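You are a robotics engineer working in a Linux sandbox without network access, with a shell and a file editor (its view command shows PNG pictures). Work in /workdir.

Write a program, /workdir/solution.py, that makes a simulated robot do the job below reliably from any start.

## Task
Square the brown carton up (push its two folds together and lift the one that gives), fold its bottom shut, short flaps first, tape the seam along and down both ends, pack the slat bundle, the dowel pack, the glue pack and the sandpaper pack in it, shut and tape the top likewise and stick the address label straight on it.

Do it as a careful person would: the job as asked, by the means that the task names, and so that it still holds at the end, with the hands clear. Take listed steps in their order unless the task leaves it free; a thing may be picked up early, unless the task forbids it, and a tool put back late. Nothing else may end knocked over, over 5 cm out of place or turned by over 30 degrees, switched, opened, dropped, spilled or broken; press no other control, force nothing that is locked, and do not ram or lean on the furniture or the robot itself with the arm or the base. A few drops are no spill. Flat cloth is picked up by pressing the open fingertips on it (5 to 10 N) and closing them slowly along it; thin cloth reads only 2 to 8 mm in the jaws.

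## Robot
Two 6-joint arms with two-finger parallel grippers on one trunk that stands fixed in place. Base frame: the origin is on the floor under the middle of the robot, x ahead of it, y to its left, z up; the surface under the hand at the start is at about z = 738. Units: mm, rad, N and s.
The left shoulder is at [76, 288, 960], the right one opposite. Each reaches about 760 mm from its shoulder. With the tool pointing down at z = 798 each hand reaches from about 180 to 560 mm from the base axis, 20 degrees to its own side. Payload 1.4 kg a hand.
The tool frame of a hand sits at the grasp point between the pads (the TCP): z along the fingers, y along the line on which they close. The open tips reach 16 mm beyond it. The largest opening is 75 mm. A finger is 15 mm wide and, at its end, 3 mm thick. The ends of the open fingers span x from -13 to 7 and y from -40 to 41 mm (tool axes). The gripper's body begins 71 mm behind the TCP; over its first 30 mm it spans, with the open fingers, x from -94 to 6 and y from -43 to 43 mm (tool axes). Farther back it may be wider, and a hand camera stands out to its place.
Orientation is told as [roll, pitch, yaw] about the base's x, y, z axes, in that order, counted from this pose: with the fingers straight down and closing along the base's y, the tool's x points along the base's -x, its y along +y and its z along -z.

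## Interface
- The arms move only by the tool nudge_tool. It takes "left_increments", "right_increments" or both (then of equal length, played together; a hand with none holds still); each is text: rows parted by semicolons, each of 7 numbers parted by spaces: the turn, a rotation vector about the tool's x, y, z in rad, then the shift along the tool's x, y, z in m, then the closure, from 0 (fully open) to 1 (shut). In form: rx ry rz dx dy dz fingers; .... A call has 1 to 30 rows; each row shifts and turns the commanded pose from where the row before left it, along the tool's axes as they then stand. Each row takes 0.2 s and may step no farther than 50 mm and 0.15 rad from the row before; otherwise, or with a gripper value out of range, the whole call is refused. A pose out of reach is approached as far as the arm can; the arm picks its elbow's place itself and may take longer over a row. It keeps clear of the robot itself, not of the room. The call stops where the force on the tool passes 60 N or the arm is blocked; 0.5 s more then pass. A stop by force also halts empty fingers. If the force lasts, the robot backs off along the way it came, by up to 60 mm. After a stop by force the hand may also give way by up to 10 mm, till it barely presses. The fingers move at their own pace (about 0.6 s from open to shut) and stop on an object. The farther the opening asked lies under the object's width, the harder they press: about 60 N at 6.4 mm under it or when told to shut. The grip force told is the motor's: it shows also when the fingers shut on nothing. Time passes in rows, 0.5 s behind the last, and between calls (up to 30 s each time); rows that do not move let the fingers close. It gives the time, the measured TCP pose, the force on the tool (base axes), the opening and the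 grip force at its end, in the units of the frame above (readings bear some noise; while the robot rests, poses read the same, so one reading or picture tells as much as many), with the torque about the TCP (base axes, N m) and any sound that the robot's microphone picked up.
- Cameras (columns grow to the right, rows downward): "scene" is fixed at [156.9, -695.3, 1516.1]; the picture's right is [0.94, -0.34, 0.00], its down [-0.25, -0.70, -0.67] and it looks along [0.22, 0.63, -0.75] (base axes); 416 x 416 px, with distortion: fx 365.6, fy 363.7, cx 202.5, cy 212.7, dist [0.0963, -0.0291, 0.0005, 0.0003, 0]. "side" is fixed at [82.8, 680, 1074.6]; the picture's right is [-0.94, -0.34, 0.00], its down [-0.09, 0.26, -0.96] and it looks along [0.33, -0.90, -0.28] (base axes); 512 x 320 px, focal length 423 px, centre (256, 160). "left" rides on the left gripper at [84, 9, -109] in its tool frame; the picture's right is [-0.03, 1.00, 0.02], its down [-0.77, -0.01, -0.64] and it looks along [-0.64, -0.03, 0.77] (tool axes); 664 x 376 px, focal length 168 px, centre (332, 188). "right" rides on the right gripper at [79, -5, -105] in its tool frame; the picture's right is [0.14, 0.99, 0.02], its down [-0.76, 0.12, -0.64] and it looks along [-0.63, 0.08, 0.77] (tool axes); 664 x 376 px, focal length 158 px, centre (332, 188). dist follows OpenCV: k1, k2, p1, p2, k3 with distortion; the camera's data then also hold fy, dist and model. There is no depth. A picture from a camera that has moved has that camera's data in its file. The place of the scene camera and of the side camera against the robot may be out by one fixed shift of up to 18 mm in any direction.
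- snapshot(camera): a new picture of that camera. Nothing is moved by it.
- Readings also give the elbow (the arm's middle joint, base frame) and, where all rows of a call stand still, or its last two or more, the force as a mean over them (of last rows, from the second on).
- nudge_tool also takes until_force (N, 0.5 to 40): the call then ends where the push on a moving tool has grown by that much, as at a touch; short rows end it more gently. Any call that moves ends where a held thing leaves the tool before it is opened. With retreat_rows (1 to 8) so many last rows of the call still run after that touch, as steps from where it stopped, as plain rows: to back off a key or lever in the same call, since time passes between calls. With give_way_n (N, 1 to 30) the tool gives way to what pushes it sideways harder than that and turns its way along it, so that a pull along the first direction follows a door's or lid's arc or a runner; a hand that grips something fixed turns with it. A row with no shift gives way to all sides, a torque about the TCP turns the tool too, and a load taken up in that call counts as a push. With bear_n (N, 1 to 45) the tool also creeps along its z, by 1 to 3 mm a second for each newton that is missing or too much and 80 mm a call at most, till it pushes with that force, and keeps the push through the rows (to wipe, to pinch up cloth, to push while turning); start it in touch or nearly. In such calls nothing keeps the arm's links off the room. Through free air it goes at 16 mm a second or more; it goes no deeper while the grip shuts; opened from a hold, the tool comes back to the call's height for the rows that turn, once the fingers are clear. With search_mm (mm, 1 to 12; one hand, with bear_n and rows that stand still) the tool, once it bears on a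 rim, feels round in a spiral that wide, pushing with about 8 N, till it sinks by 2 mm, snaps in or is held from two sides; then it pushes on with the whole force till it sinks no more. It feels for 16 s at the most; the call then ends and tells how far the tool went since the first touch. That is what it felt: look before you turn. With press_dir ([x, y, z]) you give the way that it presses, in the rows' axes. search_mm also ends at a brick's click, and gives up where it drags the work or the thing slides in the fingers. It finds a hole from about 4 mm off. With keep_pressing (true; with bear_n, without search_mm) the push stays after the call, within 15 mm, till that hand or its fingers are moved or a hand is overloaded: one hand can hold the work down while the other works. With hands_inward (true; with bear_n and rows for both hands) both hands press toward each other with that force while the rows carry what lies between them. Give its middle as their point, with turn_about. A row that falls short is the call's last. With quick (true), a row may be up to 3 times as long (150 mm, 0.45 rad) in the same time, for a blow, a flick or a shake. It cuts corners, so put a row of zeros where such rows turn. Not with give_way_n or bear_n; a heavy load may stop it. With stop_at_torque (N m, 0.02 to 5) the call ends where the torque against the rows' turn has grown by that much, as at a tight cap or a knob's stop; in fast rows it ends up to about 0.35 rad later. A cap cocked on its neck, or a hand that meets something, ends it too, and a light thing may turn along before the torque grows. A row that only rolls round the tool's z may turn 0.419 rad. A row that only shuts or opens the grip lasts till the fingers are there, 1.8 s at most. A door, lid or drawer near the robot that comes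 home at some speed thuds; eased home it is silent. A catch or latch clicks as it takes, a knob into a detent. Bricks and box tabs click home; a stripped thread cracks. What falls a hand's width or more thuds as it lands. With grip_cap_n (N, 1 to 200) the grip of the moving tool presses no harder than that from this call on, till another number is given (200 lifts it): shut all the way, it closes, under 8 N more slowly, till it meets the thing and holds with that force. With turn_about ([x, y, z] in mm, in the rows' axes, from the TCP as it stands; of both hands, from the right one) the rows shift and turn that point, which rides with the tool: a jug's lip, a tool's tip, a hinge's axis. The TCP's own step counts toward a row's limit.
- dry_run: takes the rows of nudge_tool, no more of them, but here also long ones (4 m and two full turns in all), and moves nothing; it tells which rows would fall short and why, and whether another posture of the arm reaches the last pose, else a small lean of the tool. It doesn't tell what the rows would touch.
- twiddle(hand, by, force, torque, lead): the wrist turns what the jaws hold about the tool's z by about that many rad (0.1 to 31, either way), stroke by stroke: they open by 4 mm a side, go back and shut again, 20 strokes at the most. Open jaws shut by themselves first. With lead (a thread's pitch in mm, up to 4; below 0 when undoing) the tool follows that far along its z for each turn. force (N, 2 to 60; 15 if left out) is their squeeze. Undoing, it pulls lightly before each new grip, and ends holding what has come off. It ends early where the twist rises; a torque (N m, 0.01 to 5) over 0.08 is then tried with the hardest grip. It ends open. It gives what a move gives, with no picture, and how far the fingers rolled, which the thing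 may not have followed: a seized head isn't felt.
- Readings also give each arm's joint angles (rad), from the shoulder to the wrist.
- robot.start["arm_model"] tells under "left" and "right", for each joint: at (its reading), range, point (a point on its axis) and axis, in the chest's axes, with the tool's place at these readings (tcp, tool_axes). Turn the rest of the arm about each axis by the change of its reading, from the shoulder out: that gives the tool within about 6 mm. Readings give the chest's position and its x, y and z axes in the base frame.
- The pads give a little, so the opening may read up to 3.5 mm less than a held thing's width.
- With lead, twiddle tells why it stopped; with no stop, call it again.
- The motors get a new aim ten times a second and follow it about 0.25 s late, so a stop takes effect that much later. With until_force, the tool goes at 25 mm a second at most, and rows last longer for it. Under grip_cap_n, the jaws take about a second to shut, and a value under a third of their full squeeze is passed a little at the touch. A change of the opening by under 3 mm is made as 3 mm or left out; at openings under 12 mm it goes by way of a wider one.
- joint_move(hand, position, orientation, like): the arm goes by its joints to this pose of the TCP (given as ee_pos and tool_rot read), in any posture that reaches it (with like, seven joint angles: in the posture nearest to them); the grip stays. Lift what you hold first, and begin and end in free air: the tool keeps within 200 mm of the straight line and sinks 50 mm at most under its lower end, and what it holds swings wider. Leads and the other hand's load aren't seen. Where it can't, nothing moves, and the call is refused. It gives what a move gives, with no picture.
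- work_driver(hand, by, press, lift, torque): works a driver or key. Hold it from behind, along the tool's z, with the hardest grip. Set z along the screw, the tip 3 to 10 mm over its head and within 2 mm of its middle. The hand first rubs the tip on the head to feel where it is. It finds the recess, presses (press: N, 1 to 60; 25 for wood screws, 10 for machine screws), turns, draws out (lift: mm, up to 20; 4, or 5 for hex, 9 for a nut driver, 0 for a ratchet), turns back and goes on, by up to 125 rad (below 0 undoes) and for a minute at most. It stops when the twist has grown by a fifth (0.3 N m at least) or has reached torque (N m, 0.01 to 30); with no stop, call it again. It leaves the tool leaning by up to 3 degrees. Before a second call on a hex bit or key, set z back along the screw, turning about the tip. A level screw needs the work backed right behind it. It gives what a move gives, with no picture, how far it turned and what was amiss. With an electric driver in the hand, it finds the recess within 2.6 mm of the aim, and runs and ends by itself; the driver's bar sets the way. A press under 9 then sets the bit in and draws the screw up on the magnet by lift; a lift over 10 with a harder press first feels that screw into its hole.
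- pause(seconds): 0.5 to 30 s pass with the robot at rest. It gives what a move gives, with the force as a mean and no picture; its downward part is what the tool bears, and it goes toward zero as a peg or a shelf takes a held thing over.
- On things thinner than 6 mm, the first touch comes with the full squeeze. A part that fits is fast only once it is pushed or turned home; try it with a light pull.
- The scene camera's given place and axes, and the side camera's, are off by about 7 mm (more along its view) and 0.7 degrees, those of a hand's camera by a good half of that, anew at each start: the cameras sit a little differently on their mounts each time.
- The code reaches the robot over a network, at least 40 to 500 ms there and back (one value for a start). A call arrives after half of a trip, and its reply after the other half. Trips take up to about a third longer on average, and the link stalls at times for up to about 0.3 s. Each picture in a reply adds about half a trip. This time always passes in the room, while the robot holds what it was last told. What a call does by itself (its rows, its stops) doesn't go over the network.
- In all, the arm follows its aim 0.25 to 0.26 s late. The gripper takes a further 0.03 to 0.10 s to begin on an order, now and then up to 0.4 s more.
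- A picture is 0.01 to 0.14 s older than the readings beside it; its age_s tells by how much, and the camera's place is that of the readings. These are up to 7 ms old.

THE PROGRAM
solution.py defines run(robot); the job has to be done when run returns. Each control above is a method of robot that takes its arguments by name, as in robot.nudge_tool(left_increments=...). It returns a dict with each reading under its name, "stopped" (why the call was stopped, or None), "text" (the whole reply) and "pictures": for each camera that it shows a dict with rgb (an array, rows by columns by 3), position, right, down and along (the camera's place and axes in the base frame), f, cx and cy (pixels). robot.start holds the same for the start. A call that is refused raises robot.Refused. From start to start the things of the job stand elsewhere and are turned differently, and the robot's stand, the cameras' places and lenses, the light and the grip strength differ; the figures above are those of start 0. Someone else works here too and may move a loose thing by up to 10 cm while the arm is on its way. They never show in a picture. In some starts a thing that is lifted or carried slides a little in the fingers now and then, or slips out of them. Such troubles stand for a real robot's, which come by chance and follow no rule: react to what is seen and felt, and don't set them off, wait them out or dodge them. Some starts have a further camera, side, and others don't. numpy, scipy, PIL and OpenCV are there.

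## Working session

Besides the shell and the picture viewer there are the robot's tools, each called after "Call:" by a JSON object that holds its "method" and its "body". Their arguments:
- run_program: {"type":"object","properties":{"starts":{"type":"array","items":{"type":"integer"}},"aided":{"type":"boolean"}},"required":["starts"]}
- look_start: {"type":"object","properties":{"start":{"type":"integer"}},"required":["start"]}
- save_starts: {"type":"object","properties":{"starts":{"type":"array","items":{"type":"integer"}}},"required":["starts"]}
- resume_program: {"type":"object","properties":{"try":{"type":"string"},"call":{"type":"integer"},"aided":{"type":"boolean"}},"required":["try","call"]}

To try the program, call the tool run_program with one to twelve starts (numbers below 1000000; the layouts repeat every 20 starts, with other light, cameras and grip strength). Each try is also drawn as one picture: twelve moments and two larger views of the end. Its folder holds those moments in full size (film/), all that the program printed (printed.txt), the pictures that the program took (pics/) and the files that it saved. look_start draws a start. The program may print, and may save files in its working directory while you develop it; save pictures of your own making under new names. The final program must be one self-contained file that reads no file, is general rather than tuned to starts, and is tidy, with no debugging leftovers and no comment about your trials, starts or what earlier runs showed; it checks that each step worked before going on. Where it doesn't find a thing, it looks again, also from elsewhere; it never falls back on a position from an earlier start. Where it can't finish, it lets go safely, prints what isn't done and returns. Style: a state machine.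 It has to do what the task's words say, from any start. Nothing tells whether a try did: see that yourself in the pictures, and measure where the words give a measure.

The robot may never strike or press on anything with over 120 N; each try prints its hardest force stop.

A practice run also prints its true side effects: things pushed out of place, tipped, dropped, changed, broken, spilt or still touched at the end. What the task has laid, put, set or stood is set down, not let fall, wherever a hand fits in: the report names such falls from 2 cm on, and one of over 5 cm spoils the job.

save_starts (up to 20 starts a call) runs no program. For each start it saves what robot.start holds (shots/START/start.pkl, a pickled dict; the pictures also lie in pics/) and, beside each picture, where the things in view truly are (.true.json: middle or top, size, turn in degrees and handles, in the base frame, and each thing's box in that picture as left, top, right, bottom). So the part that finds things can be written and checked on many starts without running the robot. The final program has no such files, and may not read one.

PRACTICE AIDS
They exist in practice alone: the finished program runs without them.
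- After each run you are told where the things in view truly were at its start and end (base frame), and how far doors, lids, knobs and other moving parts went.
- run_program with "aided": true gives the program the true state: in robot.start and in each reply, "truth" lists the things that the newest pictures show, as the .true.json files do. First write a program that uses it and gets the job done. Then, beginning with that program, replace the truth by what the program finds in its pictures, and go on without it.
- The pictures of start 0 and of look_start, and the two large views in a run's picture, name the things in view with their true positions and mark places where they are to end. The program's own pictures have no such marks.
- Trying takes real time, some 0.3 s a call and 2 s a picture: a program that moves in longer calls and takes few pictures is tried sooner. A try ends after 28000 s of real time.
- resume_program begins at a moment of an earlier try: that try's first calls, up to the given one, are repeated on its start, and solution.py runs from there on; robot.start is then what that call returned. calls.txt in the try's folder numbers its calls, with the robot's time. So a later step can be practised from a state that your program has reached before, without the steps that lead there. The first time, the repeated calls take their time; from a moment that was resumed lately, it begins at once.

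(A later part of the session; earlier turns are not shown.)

View /workdir/pics/z.png

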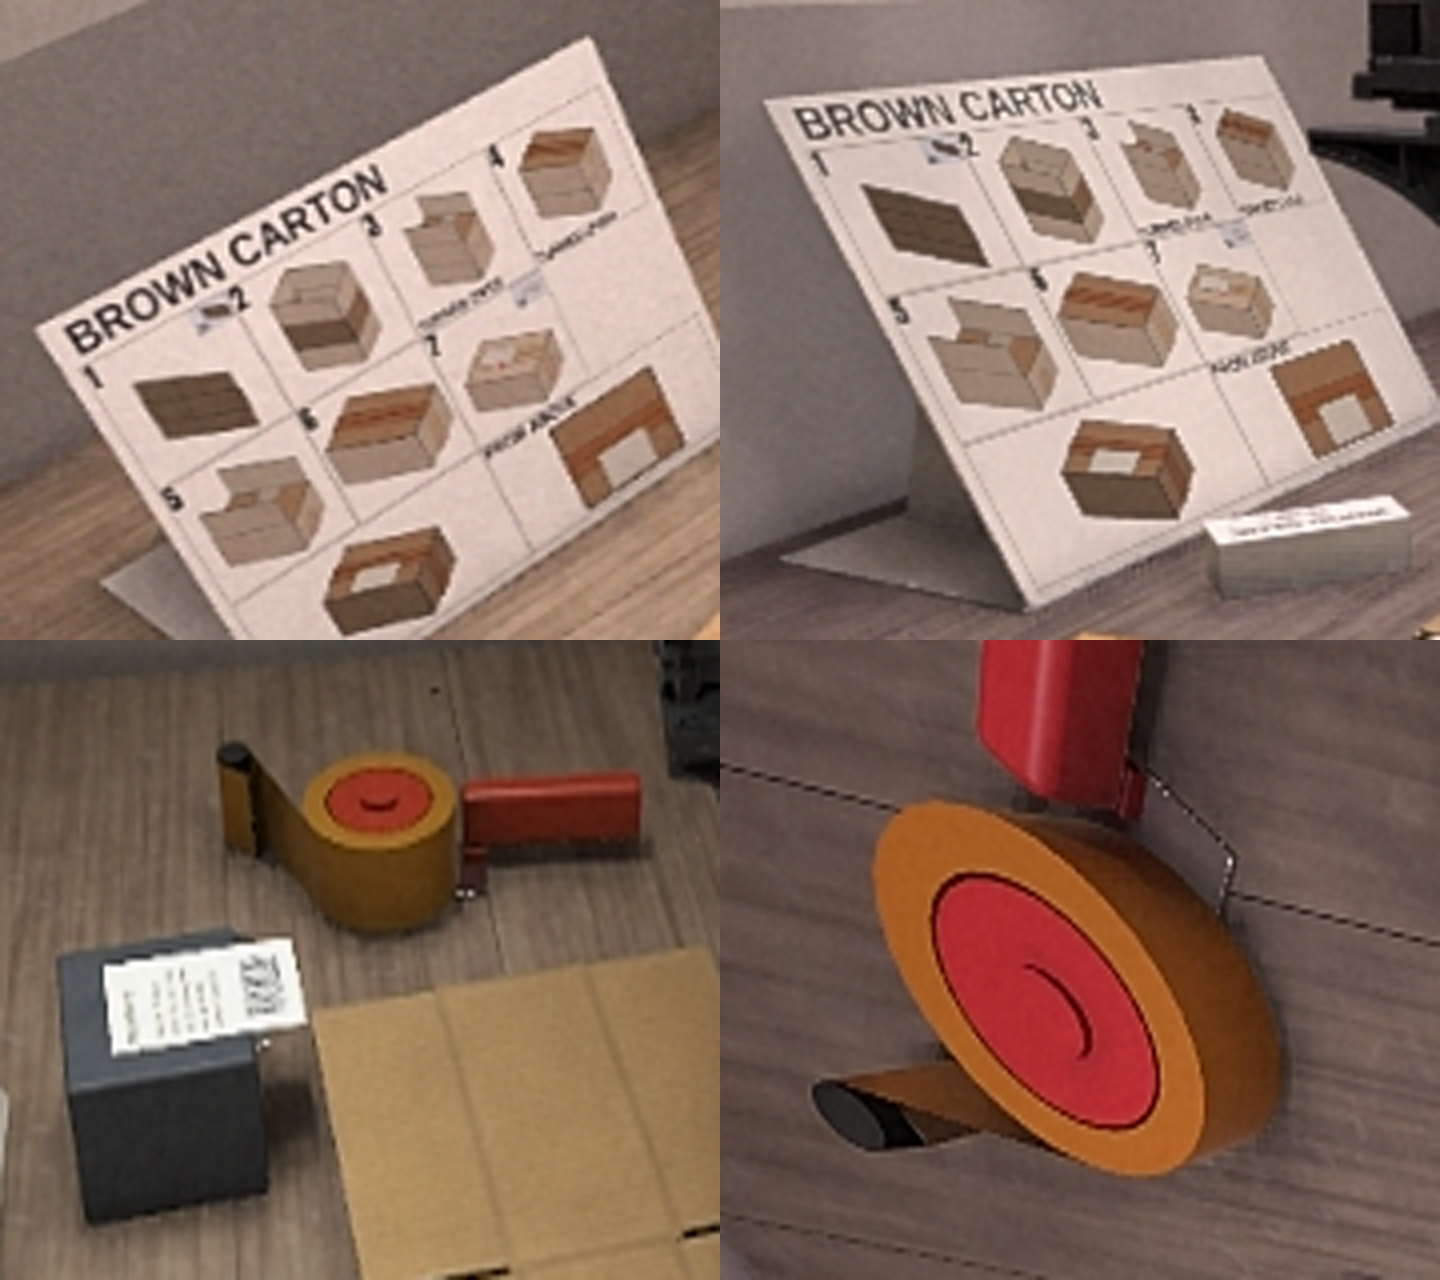

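```bash
mkdir -p /workdir/dev && cd /workdir
cat > dev/x0.py <<'E'
import numpy as np, time, pickle, cv2
from scipy.spatial.transform import Rotation as Ro
R0=np.diag([-1.,1,-1])
def rpy(r,p,y): return Ro.from_euler('xyz',[r,p,y]).as_matrix()@R0
class X:
    def __init__(s,robot):
        s.r=robot; s.last=robot.start
        s.cmd={h:s.pose(h) for h in('left','right')}; s.g={'left':0.,'right':0.}
    def pose(s,h): return np.array(s.last[h+'_ee_pos']),rpy(*s.last[h+'_tool_rot'])
    def rows(s,h,p,R,n=None,step=30,g=None):
        p0,Ra=s.cmd[h]; p=np.array(p,float)
        rv=Ro.from_matrix(Ra.T@R).as_rotvec()
        n=n or int(max(1,np.ceil(np.linalg.norm(p-p0)/step),np.ceil(np.linalg.norm(rv)/0.14)))
        if g is not None: s.g[h]=g
        out=[]
        for i in range(n):
            Ri=Ra@Ro.from_rotvec(rv*i/n).as_matrix()
            out.append([*(rv/n),*(Ri.T@(p-p0)/n/1000),s.g[h]])
        s.cmd[h]=(p,R); return out
    def go(s,h,p,R,n=None,step=30,g=None,**k):
        rows=s.rows(h,p,R,n,step,g)
        for i in range(0,len(rows),30):
            t=time.time()
            s.last=s.r.nudge_tool(**{h+'_increments':';'.join(' '.join('%.6f'%v for v in r) for r in rows[i:i+30])},**k)
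        a,A=s.pose(h)
        print(h,'t',s.last['time'],'cmd',np.round(p,1),'err',np.round(a-p,1),np.round(np.degrees(Ro.from_matrix(A@R.T).as_rotvec()),1),'F',s.last[h+'_force'],s.last['stopped'],list(s.last.get('pictures',{})),'rt %.1f'%(time.time()-t))
def run(robot):
    x=X(robot)
    p,R=x.pose('right')
    for i in range(3): x.go('right',p,R)
    print(x.last['text']); print(list(x.last))
    for i in range(4): x.go('right',p+[0,0,-3*(i+1)],R)
    for i in range(4): x.go('right',p+[0,3*(i+1),-12],R)
    x.go('right',[300,-560,900],rpy(0,0,0)); r=robot.snapshot(camera='right'); print(r['text'],list(r)); print(r.get('truth'))
    p=x.cmd['right'][0]
    for i in range(3): x.go('right',p,R0)
    x.go('right',[330,-600,850],rpy(0,0,0)); robot.snapshot(camera='right')
    x.go('right',[420,-485,850],rpy(0,0,0)); robot.snapshot(camera='right')
    robot.snapshot(camera='scene')
    x.go('left',[520,-80,880],rpy(0,-0.3,0)); robot.snapshot(camera='left')
    x.go('left',[600,-150,1000],rpy(0,-0.9,0)); robot.snapshot(camera='left')
    x.go('left',[350,200,850],rpy(0,0,0)); robot.snapshot(camera='side')
    x.go('left',[280,380,900],rpy(0,0,-0.35)); robot.snapshot(camera='side')
    x.go('left',[250,380,900],rpy(0,0,1.22)); robot.snapshot(camera='side')
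    x.go('left',[250,380,900],rpy(0,0,1.22),g=1,n=4); robot.snapshot(camera='side'); robot.snapshot(camera='left')
    print(robot.dry_run(left_increments='0 0 0 -0.8 0 0 0')['text'])
E
cp dev/x0.py solution.py
```

```text
(no output)
```

Call:
{"method": "run_program", "body": {"starts": [0], "aided": true}}

```text
start 0: the program ran to its end; ended at 29 s after 35 calls; force stops 0; side effects: none; picture: runs/002_start0/film.png
truly, at the start (base frame, mm): brown carton middle [326.0, -129.0, 740.0], turned -94.0 degrees; slat bundle middle [342.0, 55.0, 750.0], turned -11.0 degrees; brown carton inside top [281.0, -125.0, 827.0], turned -94.0 degrees; dowel pack middle [316.0, 240.0, 754.0], turned -93.0 degrees; glue pack middle [571.0, -87.0, 755.0], turned 47.0 degrees; sandpaper pack middle [569.0, 123.0, 750.0], turned 93.0 degrees; address label middle [509.0, -488.0, 814.0], turned -94.0 degrees; brown carton back wall middle [313.0, -298.0, 750.0], turned to 178.0 degrees (shut 90.0, open 0.0); brown carton back top flap middle [407.0, -305.0, 750.0], turned to 0.0 degrees (shut 90.0, open 0.0); brown carton right wall middle [310.0, -333.0, 743.0], turned to 2.0 degrees (shut 90.0, open 0.0); brown carton right top flap middle [400.0, -340.0, 743.0], turned to -0.0 degrees (shut 90.0, open 0.0); brown carton back bottom flap middle [219.0, -291.0, 750.0], turned to 0.0 degrees (shut 90.0, open 0.0); brown carton left wall middle [328.0, -94.0, 747.0], turned to 2.0 degrees (shut 90.0, open 0.0); brown carton right bottom flap middle [221.0, -326.0, 743.0], turned to -0.0 degrees (shut 90.0, open 0.0); brown carton front top flap middle [419.0, -136.0, 740.0], turned to 0.0 degrees (shut 90.0, open 0.0); brown carton left bottom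 flap middle [239.0, -87.0, 747.0], turned to 0.0 degrees (shut 90.0, open 0.0)
truly, at the end (base frame, mm): brown carton middle [326.0, -129.0, 740.0], turned -94.0 degrees; slat bundle middle [342.0, 55.0, 750.0], turned -11.0 degrees; brown carton inside top [281.0, -125.0, 827.0], turned -94.0 degrees; dowel pack middle [316.0, 240.0, 754.0], turned -93.0 degrees; glue pack middle [571.0, -87.0, 755.0], turned 47.0 degrees; sandpaper pack middle [569.0, 123.0, 750.0], turned 93.0 degrees; address label middle [509.0, -488.0, 814.0], turned -94.0 degrees; label feeder middle [535.0, -490.0, 776.0], turned -94.0 degrees; red tape gun middle [303.0, -563.0, 767.0], turned -38.0 degrees; brown carton right top flap middle [400.0, -340.0, 743.0], turned to -0.0 degrees (shut 90.0, open 0.0); brown carton back top flap middle [407.0, -305.0, 750.0], turned to 0.0 degrees (shut 90.0, open 0.0); brown carton right wall middle [310.0, -333.0, 743.0], turned to 2.0 degrees (shut 90.0, open 0.0); brown carton back wall middle [313.0, -298.0, 750.0], turned to 178.0 degrees (shut 90.0, open 0.0); brown carton right bottom flap middle [221.0, -326.0, 743.0], turned to -0.0 degrees (shut 90.0, open 0.0); brown carton back bottom flap middle [219.0, -291.0, 750.0], turned to 0.0 degrees (shut 90.0, open 0.0); brown carton front top flap middle [419.0, -136.0, 740.0], turned to 0.0 degrees (shut 90.0, open 0.0)
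truly, parts that move: brown carton back wall turns from 90 (shut) to 0 (open) degrees: 178 at the start, 178 to 178 on the way, 178 at the end; brown carton back top flap turns from 90 (shut) to 0 (open) degrees: 0 at the start, 0 to 0 on the way, 0 at the end; brown carton right wall turns from 90 (shut) to 0 (open) degrees: 2 at the start, 2 to 2 on the way, 2 at the end; brown carton right top flap turns from 90 (shut) to 0 (open) degrees: -0 at the start, -0 to -0 on the way, -0 at the end; brown carton back bottom flap turns from 90 (shut) to 0 (open) degrees: 0 at the start, 0 to 0 on the way, 0 at the end; brown carton left wall turns from 90 (shut) to 0 (open) degrees: 2 at the start, 2 to 2 on the way, 2 at the end; brown carton right bottom flap turns from 90 (shut) to 0 (open) degrees: -0 at the start, -0 to -0 on the way, -0 at the end; brown carton front top flap turns from 90 (shut) to 0 (open) degrees: 0 at the start, 0 to 0 on the way, 0 at the end
 'foot_top_z': [738.0, 813.0]}, {'name': 'brown carton left bottom flap', 'centre': [239.0, -87.0, 747.0], 'handles': [[202.0, -112.0, 748.0]], 'moves': 'turns', 'axis': [-0.07, -1.0, 0.03], 'pivot': [282.0, -90.0, 747.0], 'now': 0.0, 'shut_open': [90.0, 0.0]}, {'name': 'brown carton right top flap', 'centre': [400.0, -340.0, 743.0], 'handles': [[435.0, -342.0, 743.0]], 'moves': 'turns', 'axis': [-0.07, -1.0, 0.03], 'pivot': [357.0, -337.0, 743.0], 'now': -0.0, 'shut_open': [90.0, 0.0]}, {'name': 'brown carton right bottom flap', 'centre': [221.0, -326.0, 743.0], 'handles': [[188.0, -297.0, 742.0]], 'moves': 'turns', 'axis': [0.07, 1.0, -0.03], 'pivot': [264.0, -330.0, 743.0], 'now': -0.0, 'shut_open': [90.0, 0.0]}, {'name': 'brown carton left top flap', 'centre': [418.0, -100.0, 747.0], 'handles': [[453.0, -103.0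, 747.0]], 'moves': 'turns', 'axis': [0.07, 1.0, -0.03], 'pivot': [375.0, -97.0, 747.0], 'now': 0.0, 'shut_open': [90.0, 0.0]}, {'name': 'brown carton back wall', 'centre': [313.0, -298.0, 750.0], 'moves': 'turns', 'axis': [-1.0, 0.07, 0.0], 'pivot': [304.0, -418.0, 748.0], 'now': 178.0, 'shut_open': [90.0, 0.0]}]
right t 12.8 cmd [ 300. -560.  900.] err [-1.3  1.6  1.8] [-0.3  0.1  0.1] F [0.7, 0.1, -0.7] None [] rt 0.5
right t 13.6 cmd [ 300. -560.  900.] err [-1.3  1.6  1.8] [-0.3  0.1  0.1] F [-1.4, 0.9, 0.0] None [] rt 0.4
right t 14.4 cmd [ 300. -560.  900.] err [-1.3  1.6  1.8] [-0.3  0.1  0.1] F [-0.6, -0.3, -0.3] None [] rt 0.4
right t 15.7 cmd [ 330 -600  850] err [-2.4  3.1  0.8] [-0.1  0.3  0. ] F [-0.9, 1.7, -0.1] None [] rt 0.6
right t 17.4 cmd [ 420 -485  850] err [-0.9 -0.8  2.1] [-0.2 -0.2  0.1] F [-1.7, 0.2, -0.8] None [] rt 0.9
left t 19.6 cmd [520 -80 880] err [-73.6  60.   27.5] [-0.4  6.4 -0.4] F [-1.3, 0.4, 0.1] None [] rt 1.0
left t 20.6 cmd [ 600 -150 1000] err [-150.3  127.6  -89.8] [-0.2 39.   0. ] F [-0.3, -0.1, -0.6] None [] rt 0.5
left t 24.6 cmd [350 200 850] err [-176.7  114.8   95.6] [-0.5 36.3  0.1] F [-0.3, 0.1, 0.0] None [] rt 2.0
left t 25.6 cmd [280 380 900] err [-107.2  -62.1   46.5] [ 5.8 35.9 18.7] F [-0.5, 0.7, 1.1] None [] rt 0.5
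left t 26.9 cmd [250 380 900] err [-81.  -63.3  46.6] [-18.1  33.1 -53.9] F [0.3, -0.3, -0.9] None [] rt 0.7
left t 28.9 cmd [250 380 900] err [-81.6 -63.2  47. ] [-17.9  33.1 -53.7] F [0.2, 0.4, 0.0] None [] rt 1.0
left hand would fall short: row 1 (row 1: joint 4 at its end (1 is at the shoulder); short by 551.0 mm and 0.0 rad; no clear posture reaches the last pose from here)
```

```bash
cd /workdir; ls runs/002_start0 runs/002_start0/*/; cut -c1-260 runs/002_start0/printed.txt | head -50; head -8 runs/002_start0/calls.txt | cut -c1-200; python3 -c "
import cv2,glob,numpy as np
fs=sorted(glob.glob('runs/002_start0/pics/*.png'));print(fs)
ims=[cv2.resize(cv2.imread(f),(996,564),interpolation=cv2.INTER_CUBIC) for f in fs if ('right' in f) and '000_' not in f]+[cv2.resize(cv2.imread(f),(996,564),interpolation=cv2.INTER_CUBIC) for f in fs if 'left' in f][-1:]
cv2.imwrite('pics/z.png',np.vstack([np.hstack(ims[:2]),np.hstack(ims[2:4])]))
print(cv2.imread(sorted(glob.glob('runs/002_start0/film/*'))[0]).shape)
"
```

```text
runs/002_start0:
calls.txt
film
film.png
pics
printed.txt
solution.py

runs/002_start0/film/:
00_0s.png
01_6s.png
02_6s.png
03_12s.png
04_12s.png
05_17s.png
06_17s.png
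07_18s.png
08_18s.png
09_25s.png
10_25s.png
11_29s.png

runs/002_start0/pics/:
000_left.json
000_left.png
000_right.json
000_right.png
000_scene.json
000_scene.png
000_side.json
000_side.png
015_right.json
015_right.png
020_right.json
020_right.png
023_right.json
023_right.png
024_scene.json
024_scene.png
026_left.json
026_left.png
028_left.json
028_left.png
031_side.json
031_side.png
033_side.json
033_side.png
035_side.json
035_side.png
037_side.json
037_side.png
038_left.json
038_left.png
right t 0.8 cmd [ 355.4 -265.2  977.6] err [ 0.  -0.2  0. ] [ 0.  -0.  -0.1] F [0.0, 0.6, -0.6] None [] rt 0.4
right t 1.6 cmd [ 355.4 -265.2  977.6] err [ 0.  -0.2  0. ] [ 0.  -0.  -0.1] F [0.0, -0.4, -0.4] None [] rt 0.4
right t 2.4 cmd [ 355.4 -265.2  977.6] err [ 0.  -0.2  0. ] [ 0.  -0.  -0.1] F [-0.1, -0.5, -0.3] None [] rt 0.4
time: 2.4
left_ee_pos: [323.7, 78.8, 954.2]
left_tool_rot: [-0.005, 0.0, -0.004]
left_force: [0.0, 0.0, -0.1]
left_mean force: [-0.03, -0.11, -0.07]
left_ft_torque: [-0.02, -0.02, 0.01]
left_gripper_width: 75.0
left_grip_force: 0.0
left_joint angles: [0.621, 0.414, 0.0, 1.426, 1.299, 1.566, 0.618]
left_elbow: [162.2, 227.1, 1201.8]
right_ee_pos: [355.4, -265.4, 977.6]
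right_tool_rot: [0.007, -0.002, 0.0]
right_force: [-0.1, -0.5, -0.3]
right_mean force: [0.04, 0.24, 0.07]
right_ft_torque: [-0.05, -0.02, 0.03]
right_gripper_width: 75.0
right_grip_force: 0.0
right_joint angles: [0.099, 0.262, 0.0, 1.538, 1.339, 1.566, 0.098]
right_elbow: [148.0, -291.0, 1214.9]
right joints allow a turn about the tool's z of: [1.92, -2.269]
chest position: [-0.1, -0.1, 960.0]
chest axes: [[1.0, 0.0, 0.0], [0.0, 1.0, 0.0], [0.0, 0.0, 1.0]]
['stopped', 'text', 'time', 'left_ee_pos', 'left_tool_rot', 'left_force', 'left_mean force', 'left_ft_torque', 'left_gripper_width', 'left_grip_force', 'left_joint angles', 'left_elbow', 'right_ee_pos', 'right_tool_rot', 'right_force', 'right_mean force', 'rig
right t 3.2 cmd [ 355.4 -265.2  974.6] err [ 0.1 -0.1  1. ] [ 0.  -0.1 -0.1] F [0.7, -0.7, -0.3] None [] rt 0.4
right t 4.0 cmd [ 355.4 -265.2  971.6] err [-0.9  0.   0.4] [-0.1  0.1 -0. ] F [-0.1, -0.2, 1.3] None [] rt 0.4
right t 4.9 cmd [ 355.4 -265.2  968.6] err [-0.9 -0.2 -0.1] [-0.1  0.1 -0. ] F [-1.0, -0.3, -0.2] None [] rt 0.5
right t 5.7 cmd [ 355.4 -265.2  965.6] err [0.1 0.3 0.8] [ 0.  -0.1 -0. ] F [0.6, 0.0, 0.6] None [] rt 0.5
right t 6.5 cmd [ 355.4 -262.2  965.6] err [-0.2 -0.6  0.9] [ 0.  -0.1 -0. ] F [1.3, 0.2, 0.3] None [] rt 0.7
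right t 7.3 cmd [ 355.4 -259.2  965.6] err [-0.6 -0.8  0.7] [ 0.  -0.1 -0. ] F [-0.5, -0.8, 0.4] None [] rt 0.4
right t 8.2 cmd [ 355.4 -256.2  965.6] err [-1.  -0.6  0.7] [0. 0. 0.] F [-0.5, -0.5, 0.1] None [] rt 0.4
right t 9.0 cmd [ 355.4 -253.2  965.6] err [-1.5 -0.7  0.3] [-0.   0.2  0.1] F [-0.8, 0.5, -1.1] None [] rt 0.4
right t 11.8 cmd [ 300 -560  900] err [-1.7  2.2  1.9] [-0.3  0.2  0.1] F [-1.5, 1.6, 0.5] None [] rt 1.5
taken ['stopped', 'text', 'taken', 'truth', 'pictures']
[{'name': 'brown carton', 'centre': [326.0, -129.0, 740.0], 'size': [240.0, 101.0, 4.0], 'yaw': -94.0, 'tilt': 0, 'foot_top_z': [738.0, 742.0]}, {'name': 'slat bundle', 'centre': [342.0, 55.0, 750.0], 'size': [200.0, 45.0, 23.0], 'yaw': -11.0, 'tilt': 0, 'foot
right t 12.8 cmd [ 300. -560.  900.] err [-1.3  1.6  1.8] [-0.3  0.1  0.1] F [0.7, 0.1, -0.7] None [] rt 0.5
right t 13.6 cmd [ 300. -560.  900.] err [-1.3  1.6  1.8] [-0.3  0.1  0.1] F [-1.4, 0.9, 0.0] None [] rt 0.4
right t 14.4 cmd [ 300. -560.  900.] err [-1.3  1.6  1.8] [-0.3  0.1  0.1] F [-0.6, -0.3, -0.3] None [] rt 0.4
right t 15.7 cmd [ 330 -600  850] err [-2.4  3.1  0.8] [-0.1  0.3  0. ] F [-0.9, 1.7, -0.1] None [] rt 0.6
right t 17.4 cmd [ 420 -485  850] err [-0.9 -0.8  2.1] [-0.2 -0.2  0.1] F [-1.7, 0.2, -0.8] None [] rt 0.9
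left t 19.6 cmd [520 -80 880] err [-73.6  60.   27.5] [-0.4  6.4 -0.4] F [-1.3, 0.4, 0.1] None [] rt 1.0
left t 20.6 cmd [ 600 -150 1000] err [-150.3  127.6  -89.8] [-0.2 39.   0. ] F [-0.3, -0.1, -0.6] None [] rt 0.5
left t 24.6 cmd [350 200 850] err [-176.7  114.8   95.6] [-0.5 36.3  0.1] F [-0.3, 0.1, 0.0] None [] rt 2.0
left t 25.6 cmd [280 380 900] err [-107.2  -62.1   46.5] [ 5.8 35.9 18.7] F [-0.5, 0.7, 1.1] None [] rt 0.5
left t 26.9 cmd [250 380 900] err [-81.  -63.3  46.6] [-18.1  33.1 -53.9] F [0.3, -0.3, -0.9] None [] rt 0.7
left t 28.9 cmd [250 380 900] err [-81.6 -63.2  47. ] [-17.9  33.1 -53.7] F [0.2, 0.4, 0.0] None [] rt 1.0
left hand would fall short: row 1 (row 1: joint 4 at its end (1 is at the shoulder); short by 551.0 mm and 0.0 rad; no clear posture reaches the last pose from here)
1 0.8 s nudge_tool
2 1.6 s nudge_tool
3 2.4 s nudge_tool
4 3.2 s nudge_tool
5 4.0 s nudge_tool
6 4.9 s nudge_tool
7 5.7 s nudge_tool
8 6.5 s nudge_tool
['runs/002_start0/pics/000_left.png', 'runs/002_start0/pics/000_right.png', 'runs/002_start0/pics/000_scene.png', 'runs/002_start0/pics/000_side.png', 'runs/002_start0/pics/015_right.png', 'runs/002_start0/pics/020_right.png', 'runs/002_start0/pics/023_right.png', 'runs/002_start0/pics/024_scene.png', 'runs/002_start0/pics/026_left.png', 'runs/002_start0/pics/028_left.png', 'runs/002_start0/pics/031_side.png', 'runs/002_start0/pics/033_side.png', 'runs/002_start0/pics/035_side.png', 'runs/002_start0/pics/037_side.png', 'runs/002_start0/pics/038_left.png']
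(400, 640, 3)
```

View /workdir/runs/002_start0/film.png

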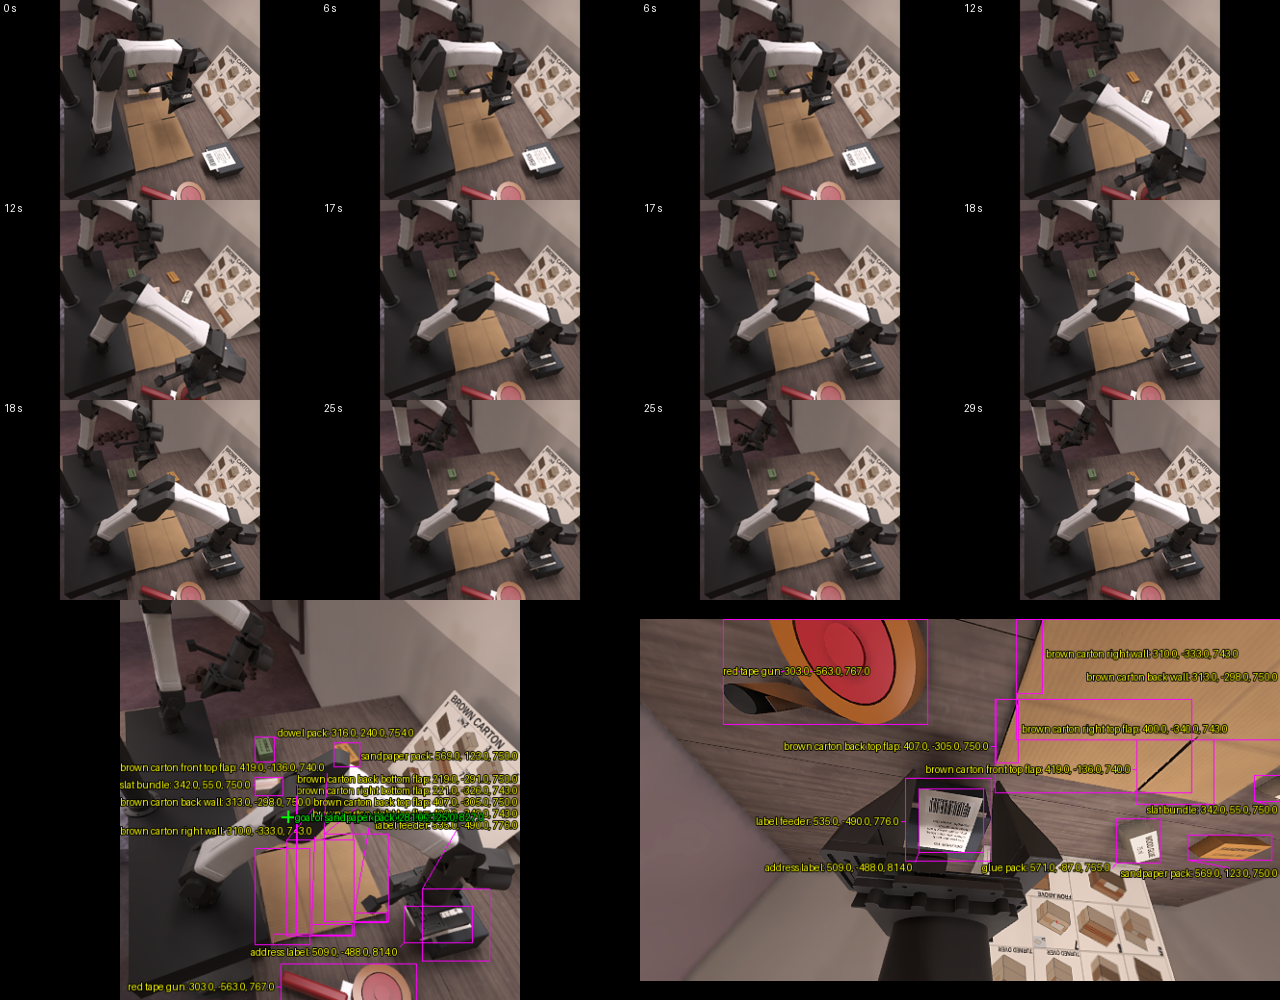

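View /workdir/pics/z.png

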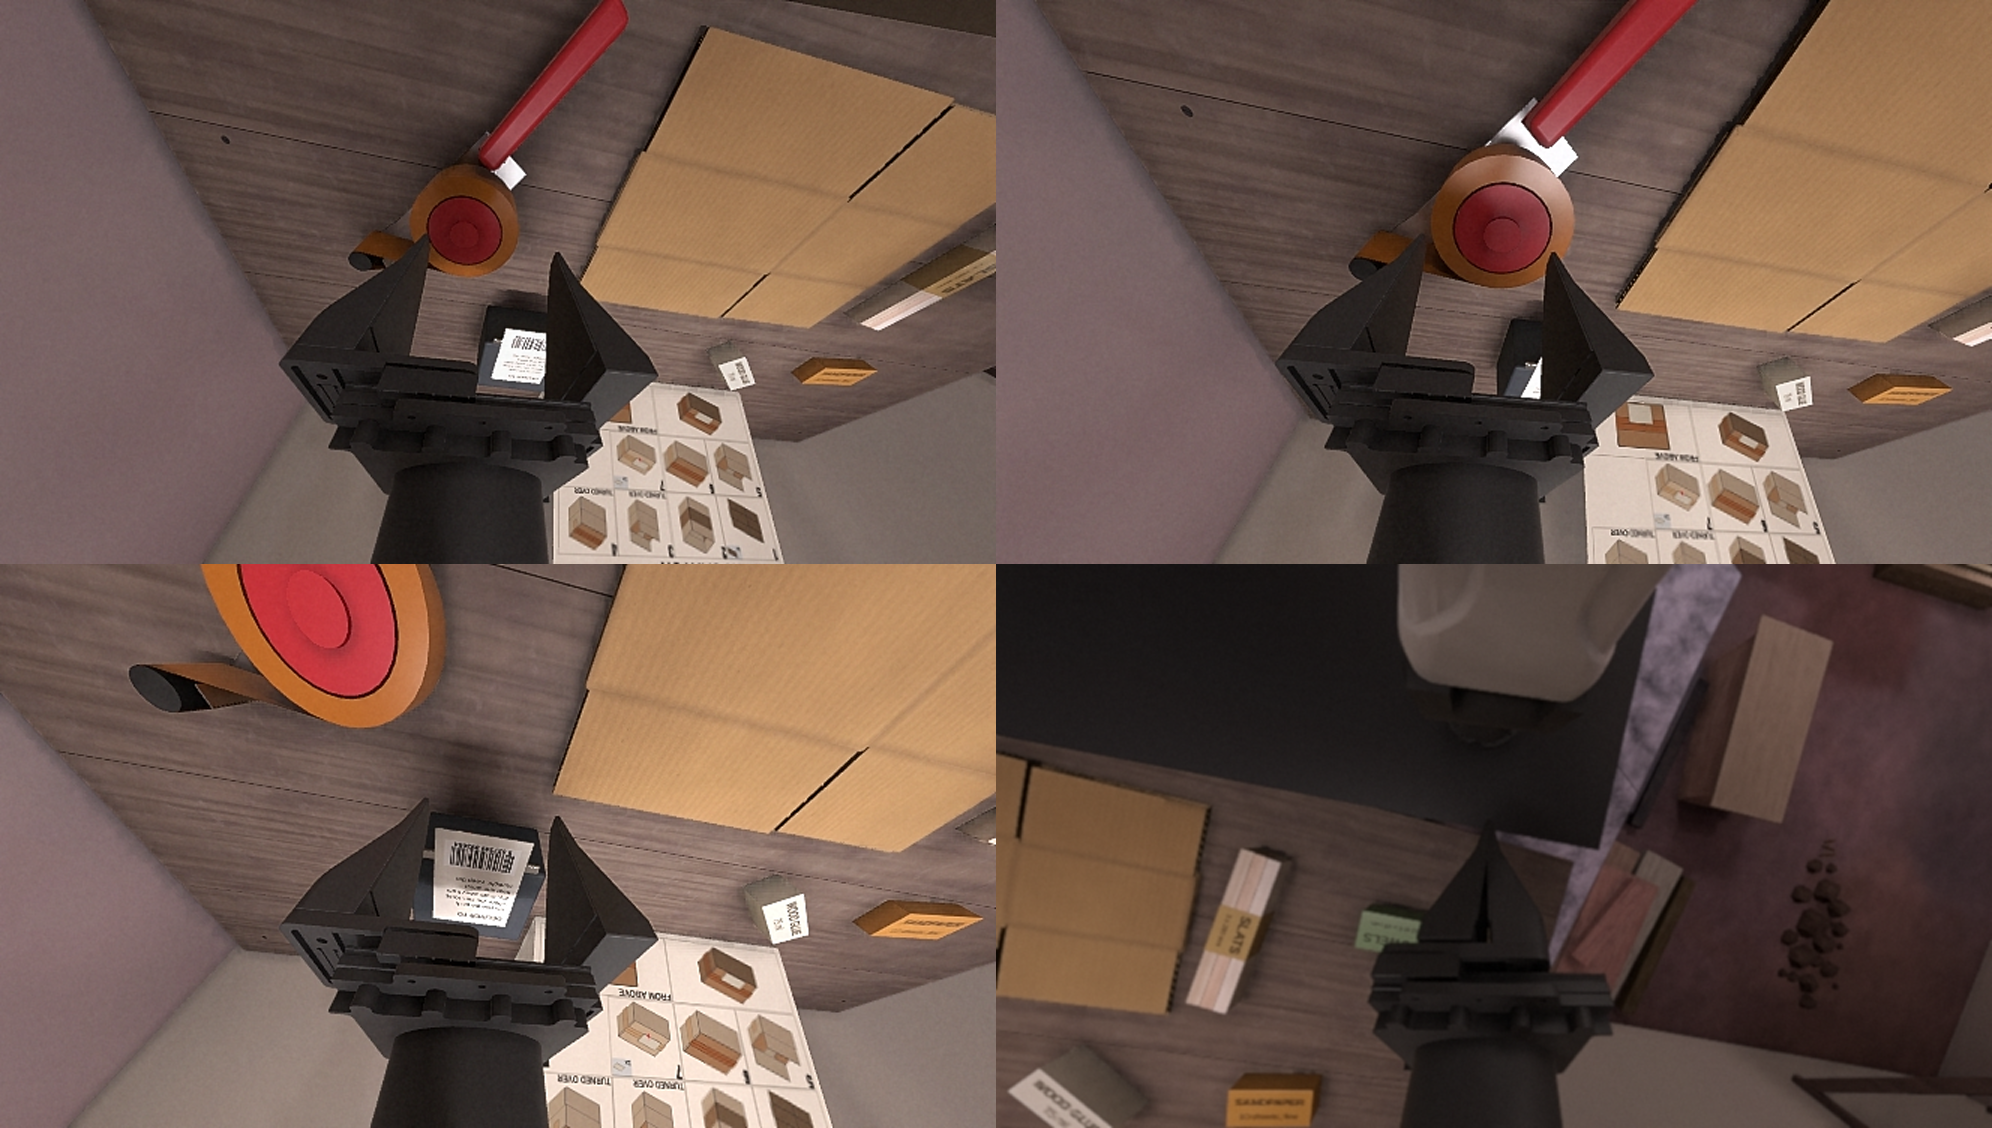

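```bash
cd /workdir
cat > dev/fit0.py <<'E'
import pickle,numpy as np
from scipy.optimize import least_squares
from scipy.spatial.transform import Rotation as Ro
R0=np.diag([-1.,1,-1])
D=[]
for i in range(20):
    s=pickle.load(open(f'/workdir/shots/{i}/start.pkl','rb'))
    for h in('left','right'):
        m=s['arm_model'][h]; P=np.array(m['point']); A=np.array(m['axis']); q=m['at']
        def d(a,b,ax): v=b-a; return np.linalg.norm(v-ax*(v@ax))
        T=np.array(m['tool_axes']); t=np.array(m['tcp'])
        if i<6: print(i,h,s['chest position'],np.round(P[0],1),np.round([d(P[0],P[1],A[0]),d(P[1],P[3],A[1]),d(P[3],P[4],A[1]),P[4][2]-P[5][2],P[5][2]-t[2],d(P[6],t,A[6])],1),np.round(q,3),s[h+'_ee_pos'],s[h+'_tool_rot'])
E
python3 dev/fit0.py
```

```text
0 left [-0.1, -0.1, 960.0] [ 60.  300.  -40.9] [ 20.  264.  252.2  73.9 166.4  44. ] [0.622 0.414 0.    1.426 1.299 1.566 0.618] [323.7, 78.8, 954.2] [-0.005, 0.0, -0.004]
0 right [-0.1, -0.1, 960.0] [  60.  -300.   -40.9] [ 20.  264.  252.3  73.9 166.5  44. ] [0.1   0.261 0.    1.539 1.339 1.565 0.098] [355.4, -265.2, 977.6] [0.007, -0.002, 0.002]
1 left [0.1, 0.1, 959.9] [ 60.  300.  -40.9] [ 20.  264.  252.3  74.  166.2  44. ] [-0.041  0.097  0.     1.791  1.254  1.582 -0.047] [312.6, 314.2, 963.1] [0.012, 0.002, -0.007]
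1 right [0.1, 0.1, 959.9] [  60.  -300.   -40.9] [ 20.  264.  252.3  73.9 166.5  44. ] [0.799 0.356 0.    1.469 1.315 1.573 0.797] [270.6, -39.1, 963.4] [0.0, -0.004, 0.002]
2 left [0.2, 0.1, 960.0] [ 60.  300.  -40.9] [ 19.9 264.  252.3  73.9 166.5  43.9] [0.274 0.218 0.    1.647 1.274 1.574 0.271] [333.5, 211.3, 963.4] [0.001, -0.004, -0.003]
2 right [0.2, 0.1, 960.0] [  60.  -300.   -40.9] [ 20.  264.  252.2  74.  166.4  44. ] [0.779 0.317 0.    1.436 1.388 1.573 0.776] [268.4, -51.5, 984.9] [-0.002, -0.002, 0.004]
3 left [-0.1, 0.0, 960.0] [ 60.  300.  -40.9] [ 20.  264.  252.2  74.  166.4  44.1] [-0.046  0.19   0.     1.676  1.275  1.576 -0.053] [337.7, 315.8, 965.1] [0.005, -0.002, -0.007]
3 right [-0.1, 0.0, 960.0] [  60.  -300.   -40.9] [ 20.  264.  252.3  74.1 166.2  44. ] [0.828 0.414 0.    1.386 1.344 1.574 0.824] [272.2, -22.1, 964.2] [-0.004, -0.001, 0.005]
4 left [-0.1, -0.1, 960.0] [ 60.  300.  -40.9] [ 20.  264.  252.2  73.4 167.3  44. ] [0.547 0.277 0.    1.605 1.244 1.565 0.544] [312.2, 118.5, 955.5] [-0.014, -0.011, -0.003]
4 right [-0.1, -0.1, 960.0] [  60.  -300.   -40.9] [ 20.  264.  252.2  74.6 164.9  43.9] [0.539 0.268 0.    1.533 1.358 1.567 0.534] [305.8, -126.2, 977.7] [-0.005, 0.018, 0.005]
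5 left [0.0, 0.1, 959.9] [ 60.  300.  -40.9] [ 20.  264.  252.3  74.5 165.1  44. ] [0.218 0.145 0.    1.661 1.349 1.566 0.216] [315.8, 232.9, 982.9] [-0.002, 0.014, -0.002]
5 right [0.0, 0.1, 959.9] [  60.  -300.   -40.9] [ 19.9 264.  252.3  73.8 166.4  44.1] [0.77  0.295 0.    1.58  1.263 1.564 0.766] [266.1, -56.5, 956.2] [0.007, 0.002, 0.003]
```

```bash
cd /workdir && cat > dev/kin.py <<'E'
import math
import numpy as np
import cv2
from scipy.spatial.transform import Rotation
from scipy.optimize import least_squares

# ---------------------------------------------------------------- geometry
HANDS = ("left", "right")
SIDE = {"left": 1.0, "right": -1.0}
DOWN = np.diag([-1.0, 1.0, -1.0])
EX, EY, EZ = np.eye(3)
rad = math.radians


def vec(*values):
    return np.array(values, float)


def unit(v):
    v = np.asarray(v, float)
    return v / np.linalg.norm(v)


def turn(axis, angle):
    """Rotation matrix about an axis."""
    return cv2.Rodrigues(unit(axis) * float(angle))[0]


def from_rotvec(v):
    return cv2.Rodrigues(np.asarray(v, float))[0]


def to_rotvec(R):
    return Rotation.from_matrix(R).as_rotvec()


def frame(p, R=np.eye(3)):
    """4 x 4 pose from a position and a rotation."""
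    T = np.eye(4)
    T[:3, :3], T[:3, 3] = R, p
    return T


def inverse(T):
    return frame(-T[:3, :3].T @ T[:3, 3], T[:3, :3].T)


def apply(T, points):
    return np.asarray(points, float) @ T[:3, :3].T + T[:3, 3]


def shifted(T, by):
    return frame(T[:3, 3] + by, T[:3, :3])


def blend(A, B, s):
    """The pose a share s of the way from A to B."""
    return frame(A[:3, 3] + s * (B[:3, 3] - A[:3, 3]),
                 A[:3, :3] @ from_rotvec(s * to_rotvec(A[:3, :3].T @ B[:3, :3])))


def aim(fingers, camera):
    """Tool axes with the fingers along one direction and the camera's side toward another."""
    z = unit(fingers)
    x = unit(np.asarray(camera, float) - z * (z @ np.asarray(camera, float)))
    return np.column_stack([x, np.cross(z, x), z])


def wrap(angle, period=2 * math.pi):
    return (angle + period / 2) % period - period / 2


# ---------------------------------------------------------------- arm kinematics
UPPER_ARM, FOREARM, FOREARM_BEND, WRIST_LINK = 264.0, 252.24, 0.2402, 73.9
WRIST_IN_TOOL = vec(-44.0, 0.0, -166.4)
JOINT_LOW = vec(-2.583, -1.536, 0.035, -1.536, 0.035, -2.059)
JOINT_HIGH = vec(3.019, 2.059, 3.054, 1.536, 3.107, 2.059)
MIRROR = np.diag([1.0, -1.0, 1.0, 1.0])


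def arm_points(hand, q):
    """Shoulder, elbow and the two wrist joints."""
    out = vec(math.cos(q[0]), -SIDE[hand] * math.sin(q[0]), 0)
    points = [vec(60, 300 * SIDE[hand], 960) + 20 * out]
    for length, lean in ((UPPER_ARM, q[1]), (FOREARM, q[1] + q[2] - FOREARM_BEND), (WRIST_LINK, q[1] + q[2] + q[3])):
        points.append(points[-1] + length * (math.sin(lean) * out + math.cos(lean) * EZ))
    return np.array(points)


def tool_pose(hand, q):
    R = turn(EZ, q[0]) @ turn(EY, q[1] + q[2] + q[3]) @ turn(EX, q[4] - math.pi / 2) @ turn(EZ, q[5])
    T = frame(arm_points("right", q)[3] - R @ WRIST_IN_TOOL, R)
    return MIRROR @ T @ MIRROR if hand == "left" else T


def joints_for(hand, T):
    """Joint angles for a tool pose, and the room (rad) left to the nearest limit; below 0 is out of reach."""
    if hand == "left":
        T = MIRROR @ T @ MIRROR
    w = T[:3, :3] @ WRIST_IN_TOOL + T[:3, 3] - (60, -300, 960)
    q1 = math.atan2(w[1], w[0])
    c, s = math.cos(q1), math.sin(q1)
    R = np.array([[c, s, 0], [-s, c, 0], [0, 0, 1]]) @ T[:3, :3]
    lean = math.atan2(R[0, 2], R[2, 2]) % (2 * math.pi)
    q5 = math.pi / 2 - math.asin(min(1.0, max(-1.0, R[1, 2])))
    q6 = math.atan2(R[1, 0], R[1, 1])
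    r = math.hypot(w[0], w[1]) - 20 - WRIST_LINK * math.sin(lean)
    z = w[2] - WRIST_LINK * math.cos(lean)
    cos_bend = (r * r + z * z - UPPER_ARM ** 2 - FOREARM ** 2) / (2 * UPPER_ARM * FOREARM)
    bend = math.acos(min(1.0, max(-1.0, cos_bend)))
    q2 = math.atan2(r, z) - math.atan2(FOREARM * math.sin(bend), UPPER_ARM + FOREARM * math.cos(bend))
    q3 = bend + FOREARM_BEND
    q = vec(q1, q2, q3, lean - q2 - q3, q5, q6)
    stretch = 2.0 * (0.99 - cos_bend)
    return q, min(stretch, (q - JOINT_LOW).min(), (JOINT_HIGH - q).min())
E
cat > dev/t1.py <<'E'
import sys; sys.path.insert(0,'/workdir/dev')
from kin import *
import pickle
for i in range(3):
    s=pickle.load(open(f'/workdir/shots/{i}/start.pkl','rb'))
    for h in HANDS:
        m=s['arm_model'][h]; q=np.delete(m['at'],2)
        rng=np.random.default_rng(i); dq=rng.uniform(-.5,.5,7); dq[2]=0
        T=frame(m['tcp'],np.array(m['tool_axes']))
        for j in range(6,-1,-1):
            if j==2: continue
            Rj=turn(m['axis'][j],dq[j]); p=np.array(m['point'][j]); T=frame(p-Rj@p,Rj)@T
        T[2,3]+=960
        F=tool_pose(h,q+np.delete(dq,2))
        print(np.round(F[:3,3]-T[:3,3],1),np.round(to_rotvec(F[:3,:3]@T[:3,:3].T),3),np.round(joints_for(h,F)[0]-q-np.delete(dq,2),4), np.round(tool_pose(h,q)[:3,3]-s[h+'_ee_pos'],1), np.round(to_rotvec(tool_pose(h,q)[:3,:3]@DOWN.T)-s[h+'_tool_rot'],3))
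E
python3 dev/t1.py
cat > dev/xlib.py <<'E'

import pickle, time, os
np.set_printoptions(precision=1, suppress=True, linewidth=200)
class X:
    def __init__(s,robot):
        s.r=robot; s.last=robot.start; s.log=[]; s.truth={}
        if 'left_ee_pos' not in s.last: s.last=robot.pause(seconds=0.5)
        s.cmd={h:s.pose(h) for h in HANDS}
        s.g={h:(1.0 if s.last[h+'_grip_force']>3 else float(np.clip(1-s.last[h+'_gripper_width']/75,0,1))) for h in HANDS}
        s.take(robot.start)
    def take(s,r):
        for t in r.get('truth') or []: s.truth[t['name'].replace('brown carton ','')]=t
    def pose(s,h): return frame(s.last[h+'_ee_pos'],Rotation.from_euler('xyz',s.last[h+'_tool_rot']).as_matrix()@DOWN)
    def snap(s,*cams):
        for c in cams:
            try: r=s.r.snapshot(camera=c)
            except s.r.Refused: continue
            s.take(r); p=r['pictures'][c]
            s.log.append(dict(cam=c,pic=p,truth=r.get('truth'),read={k:v for k,v in s.last.items() if k not in('pictures','text')}))
            if r.get('truth'):
                o=[]
                for t in r['truth']:
                    n=t['name'].replace('brown carton ','')
                    if 'now' in t: o.append(''.join(w[0] for w in n.split())+'=%d'%t['now'])
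                    elif n in('brown carton','red tape gun') or 'tape' in n: o.append('%s%s y%s t%s'%(n[:5],np.array(t.get('centre',0)).astype(int),t.get('yaw'),t.get('tilt')))
                print('   snap',len(s.log)-1,c,' '.join(sorted(o)))
    def save(s): pickle.dump(s.log,open('log.pkl','wb'))
    def go(s,left=None,right=None,gl=None,gr=None,step=30,n=1,quiet=False,**k):
        W={h:(w if isinstance(w,list) else [w]) for h,w in(('left',left),('right',right)) if w is not None}
        for h,g in(('left',gl),('right',gr)):
            if g is not None:
                s.g[h]=g
                if h not in W: W[h]=[s.cmd[h]]
        m=max(map(len,W.values()))
        for h in W: W[h]=W[h]+[W[h][-1]]*(m-len(W[h]))
        P={h:[s.cmd[h]] for h in W}
        for i in range(m):
            k_=max([n]+[int(max(np.ceil(np.linalg.norm(W[h][i][:3,3]-P[h][-1][:3,3])/step),np.ceil(np.linalg.norm(to_rotvec(W[h][i][:3,:3].T@P[h][-1][:3,:3]))/0.12))) for h in W])
            for h in W:
                A=P[h][-1]; P[h]+=[blend(A,W[h][i],(j+1)/k_) for j in range(k_)]
        for h in W:
            mm=[joints_for(h,T)[1] for T in P[h]]
            if min(mm)<0: print('  !! reach',h,round(min(mm),2),np.round(joints_for(h,P[h][int(np.argmin(mm))])[0],2).tolist(),np.argmin(mm),len(mm))
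        N=len(P[h])-1
        for i in range(0,N,30):
            a={}
            for h in W:
                rows=[]
                for j in range(i,min(N,i+30)):
                    D=inverse(P[h][j])@P[h][j+1]
                    rows.append(' '.join('%.7f'%v for v in(*to_rotvec(D[:3,:3]),*(D[:3,3]/1000),s.g[h])))
                a[h+'_increments']=';'.join(rows); s.cmd[h]=P[h][min(N,i+30)]
            s.last=s.r.nudge_tool(**a,**k)
            extra=[l for l in s.last['text'].split('\n') if not l.startswith(('time','left_','right_','chest')) and 'joints allow' not in l]
            if extra: print('  >>',extra)
            if s.last['stopped']:
                for h in W: s.cmd[h]=s.pose(h)
                break
        if not quiet:
          for h in W:
            T=s.pose(h); G=W[h][-1]
            print(h[0],'t',s.last['time'],'at',T[:3,3],'err',T[:3,3]-G[:3,3],np.degrees(to_rotvec(T[:3,:3]@G[:3,:3].T)),'F',s.last[h+'_force'],'w',s.last[h+'_gripper_width'],s.last['stopped'] or '')
        return s.last
def run(robot):
    x=X(robot)
    try: main(x)
    finally: x.save()
E
cat > dev/mkx.sh <<'E'
#!/bin/bash
cd /workdir/dev; cat kin.py xlib.py $1 > ../solution.py; python3 -m py_compile ../solution.py
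E
chmod +x dev/mkx.sh
cat > dev/x1.py <<'E'
def main(x):
    print(os.getcwd())
    c=x.truth['brown carton']; yaw=rad(c['yaw']+90); C=frame([*c['centre'][:2],c['foot_top_z'][0]],turn(EZ,yaw))
    P=lambda p,R=DOWN: C@frame(p,R)
    x.go(P([0,140,100]),P([0,-315,100]),gl=1,gr=1); x.snap('scene','left','right')
    x.go(P([0,140,35]),P([0,-315,35]))
    for z in (27,23,19,15,11,7):
        x.go(P([0,140,z]),P([0,-315,z]),n=2)
    x.go(P([0,140,16]),P([0,-315,16]),n=2)
    x.snap('side','left','right')
    for d in (10,20,25,30,35,40,50):
        x.go(P([0,max(140-d,115),16]),P([0,-315+d,16]),step=5); x.snap('scene')
    x.snap('side','left','right')
E
dev/mkx.sh x1.py
cat > dev/sheet.py <<'E'
import sys,glob,cv2,numpy as np,os
# usage: sheet.py run cols width filter...   (filter: substrings or a-b ranges of picture numbers)
run=sorted(glob.glob('/workdir/runs/%s*'%sys.argv[1]))[-1] if sys.argv[1]!='-' else sorted(glob.glob('/workdir/runs/*'),key=os.path.getmtime)[-1]
cols=int(sys.argv[2]); w=int(sys.argv[3]); fl=sys.argv[4:]
fs=sorted(glob.glob(run+'/pics/*.png'))
rng=[f for f in fl if f[0].isdigit()]; cams=[f for f in fl if not f[0].isdigit()]
def ok(f):
    b=os.path.basename(f); n=int(b.split('_')[0])
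    if n==0 and not rng: return False
    if cams and not any(c in b for c in cams): return False
    if rng and not any(int(r.split('-')[0])<=n<=int(r.split('-')[-1]) for r in rng): return False
    return True
fs=[f for f in fs if ok(f)]
ims=[cv2.imread(f) for f in fs]
h=int(min(w*i.shape[0]/i.shape[1] for i in ims)) if len({i.shape for i in ims})==1 else int(w*0.7)
out=[]
for f,i in zip(fs,ims):
    s=min(w/i.shape[1],h/i.shape[0]); i=cv2.resize(i,None,fx=s,fy=s,interpolation=cv2.INTER_CUBIC if s>1 else cv2.INTER_AREA)[:h,:w]
    i=(255*(i/255.)**0.8).astype(np.uint8)
    c=np.zeros((h,w,3),np.uint8); c[:i.shape[0],:i.shape[1]]=i
    cv2.putText(c,os.path.basename(f)[:-4],(3,14),0,0.5,(0,255,255),1); out.append(c)
while len(out)%cols: out.append(out[0]*0)
cv2.imwrite('/workdir/pics/z.png',np.vstack([np.hstack(out[i:i+cols]) for i in range(0,len(out),cols)]))
print(run,len(fs))
E
```

```text
[-0. -0.  0.] [-0. -0. -0.] [ 0.  0. -0.  0. -0.  0.] [-0.  -0.1  0. ] [-0.001 -0.     0.   ]
[-0.  -0.1  0. ] [-0.001 -0.004  0.001] [ 0.  0. -0.  0.  0.  0.] [-0.1  0.1 -0.1] [-0.001 -0.    -0.001]
[ 0.  0. -0.] [-0.001  0.003  0.   ] [-0.  0.  0. -0.  0. -0.] [-0.1  0.1  0. ] [-0.    -0.001  0.   ]
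[-0.  -0.   0.1] [-0.001 -0.005  0.003] [ 0.  0.  0. -0.  0.  0.] [-0.   0.1  0. ] [-0.001  0.001  0.   ]
[ 0.  0. -0.] [ 0.    -0.005 -0.001] [-0. -0.  0.  0.  0. -0.] [-0.1  0.1  0.1] [0.001 0.001 0.   ]
[-0.  -0.1  0. ] [ 0.    -0.004 -0.   ] [-0.  0.  0.  0. -0. -0.] [-0.1  0.1  0.1] [ 0.001 -0.    -0.   ]
```

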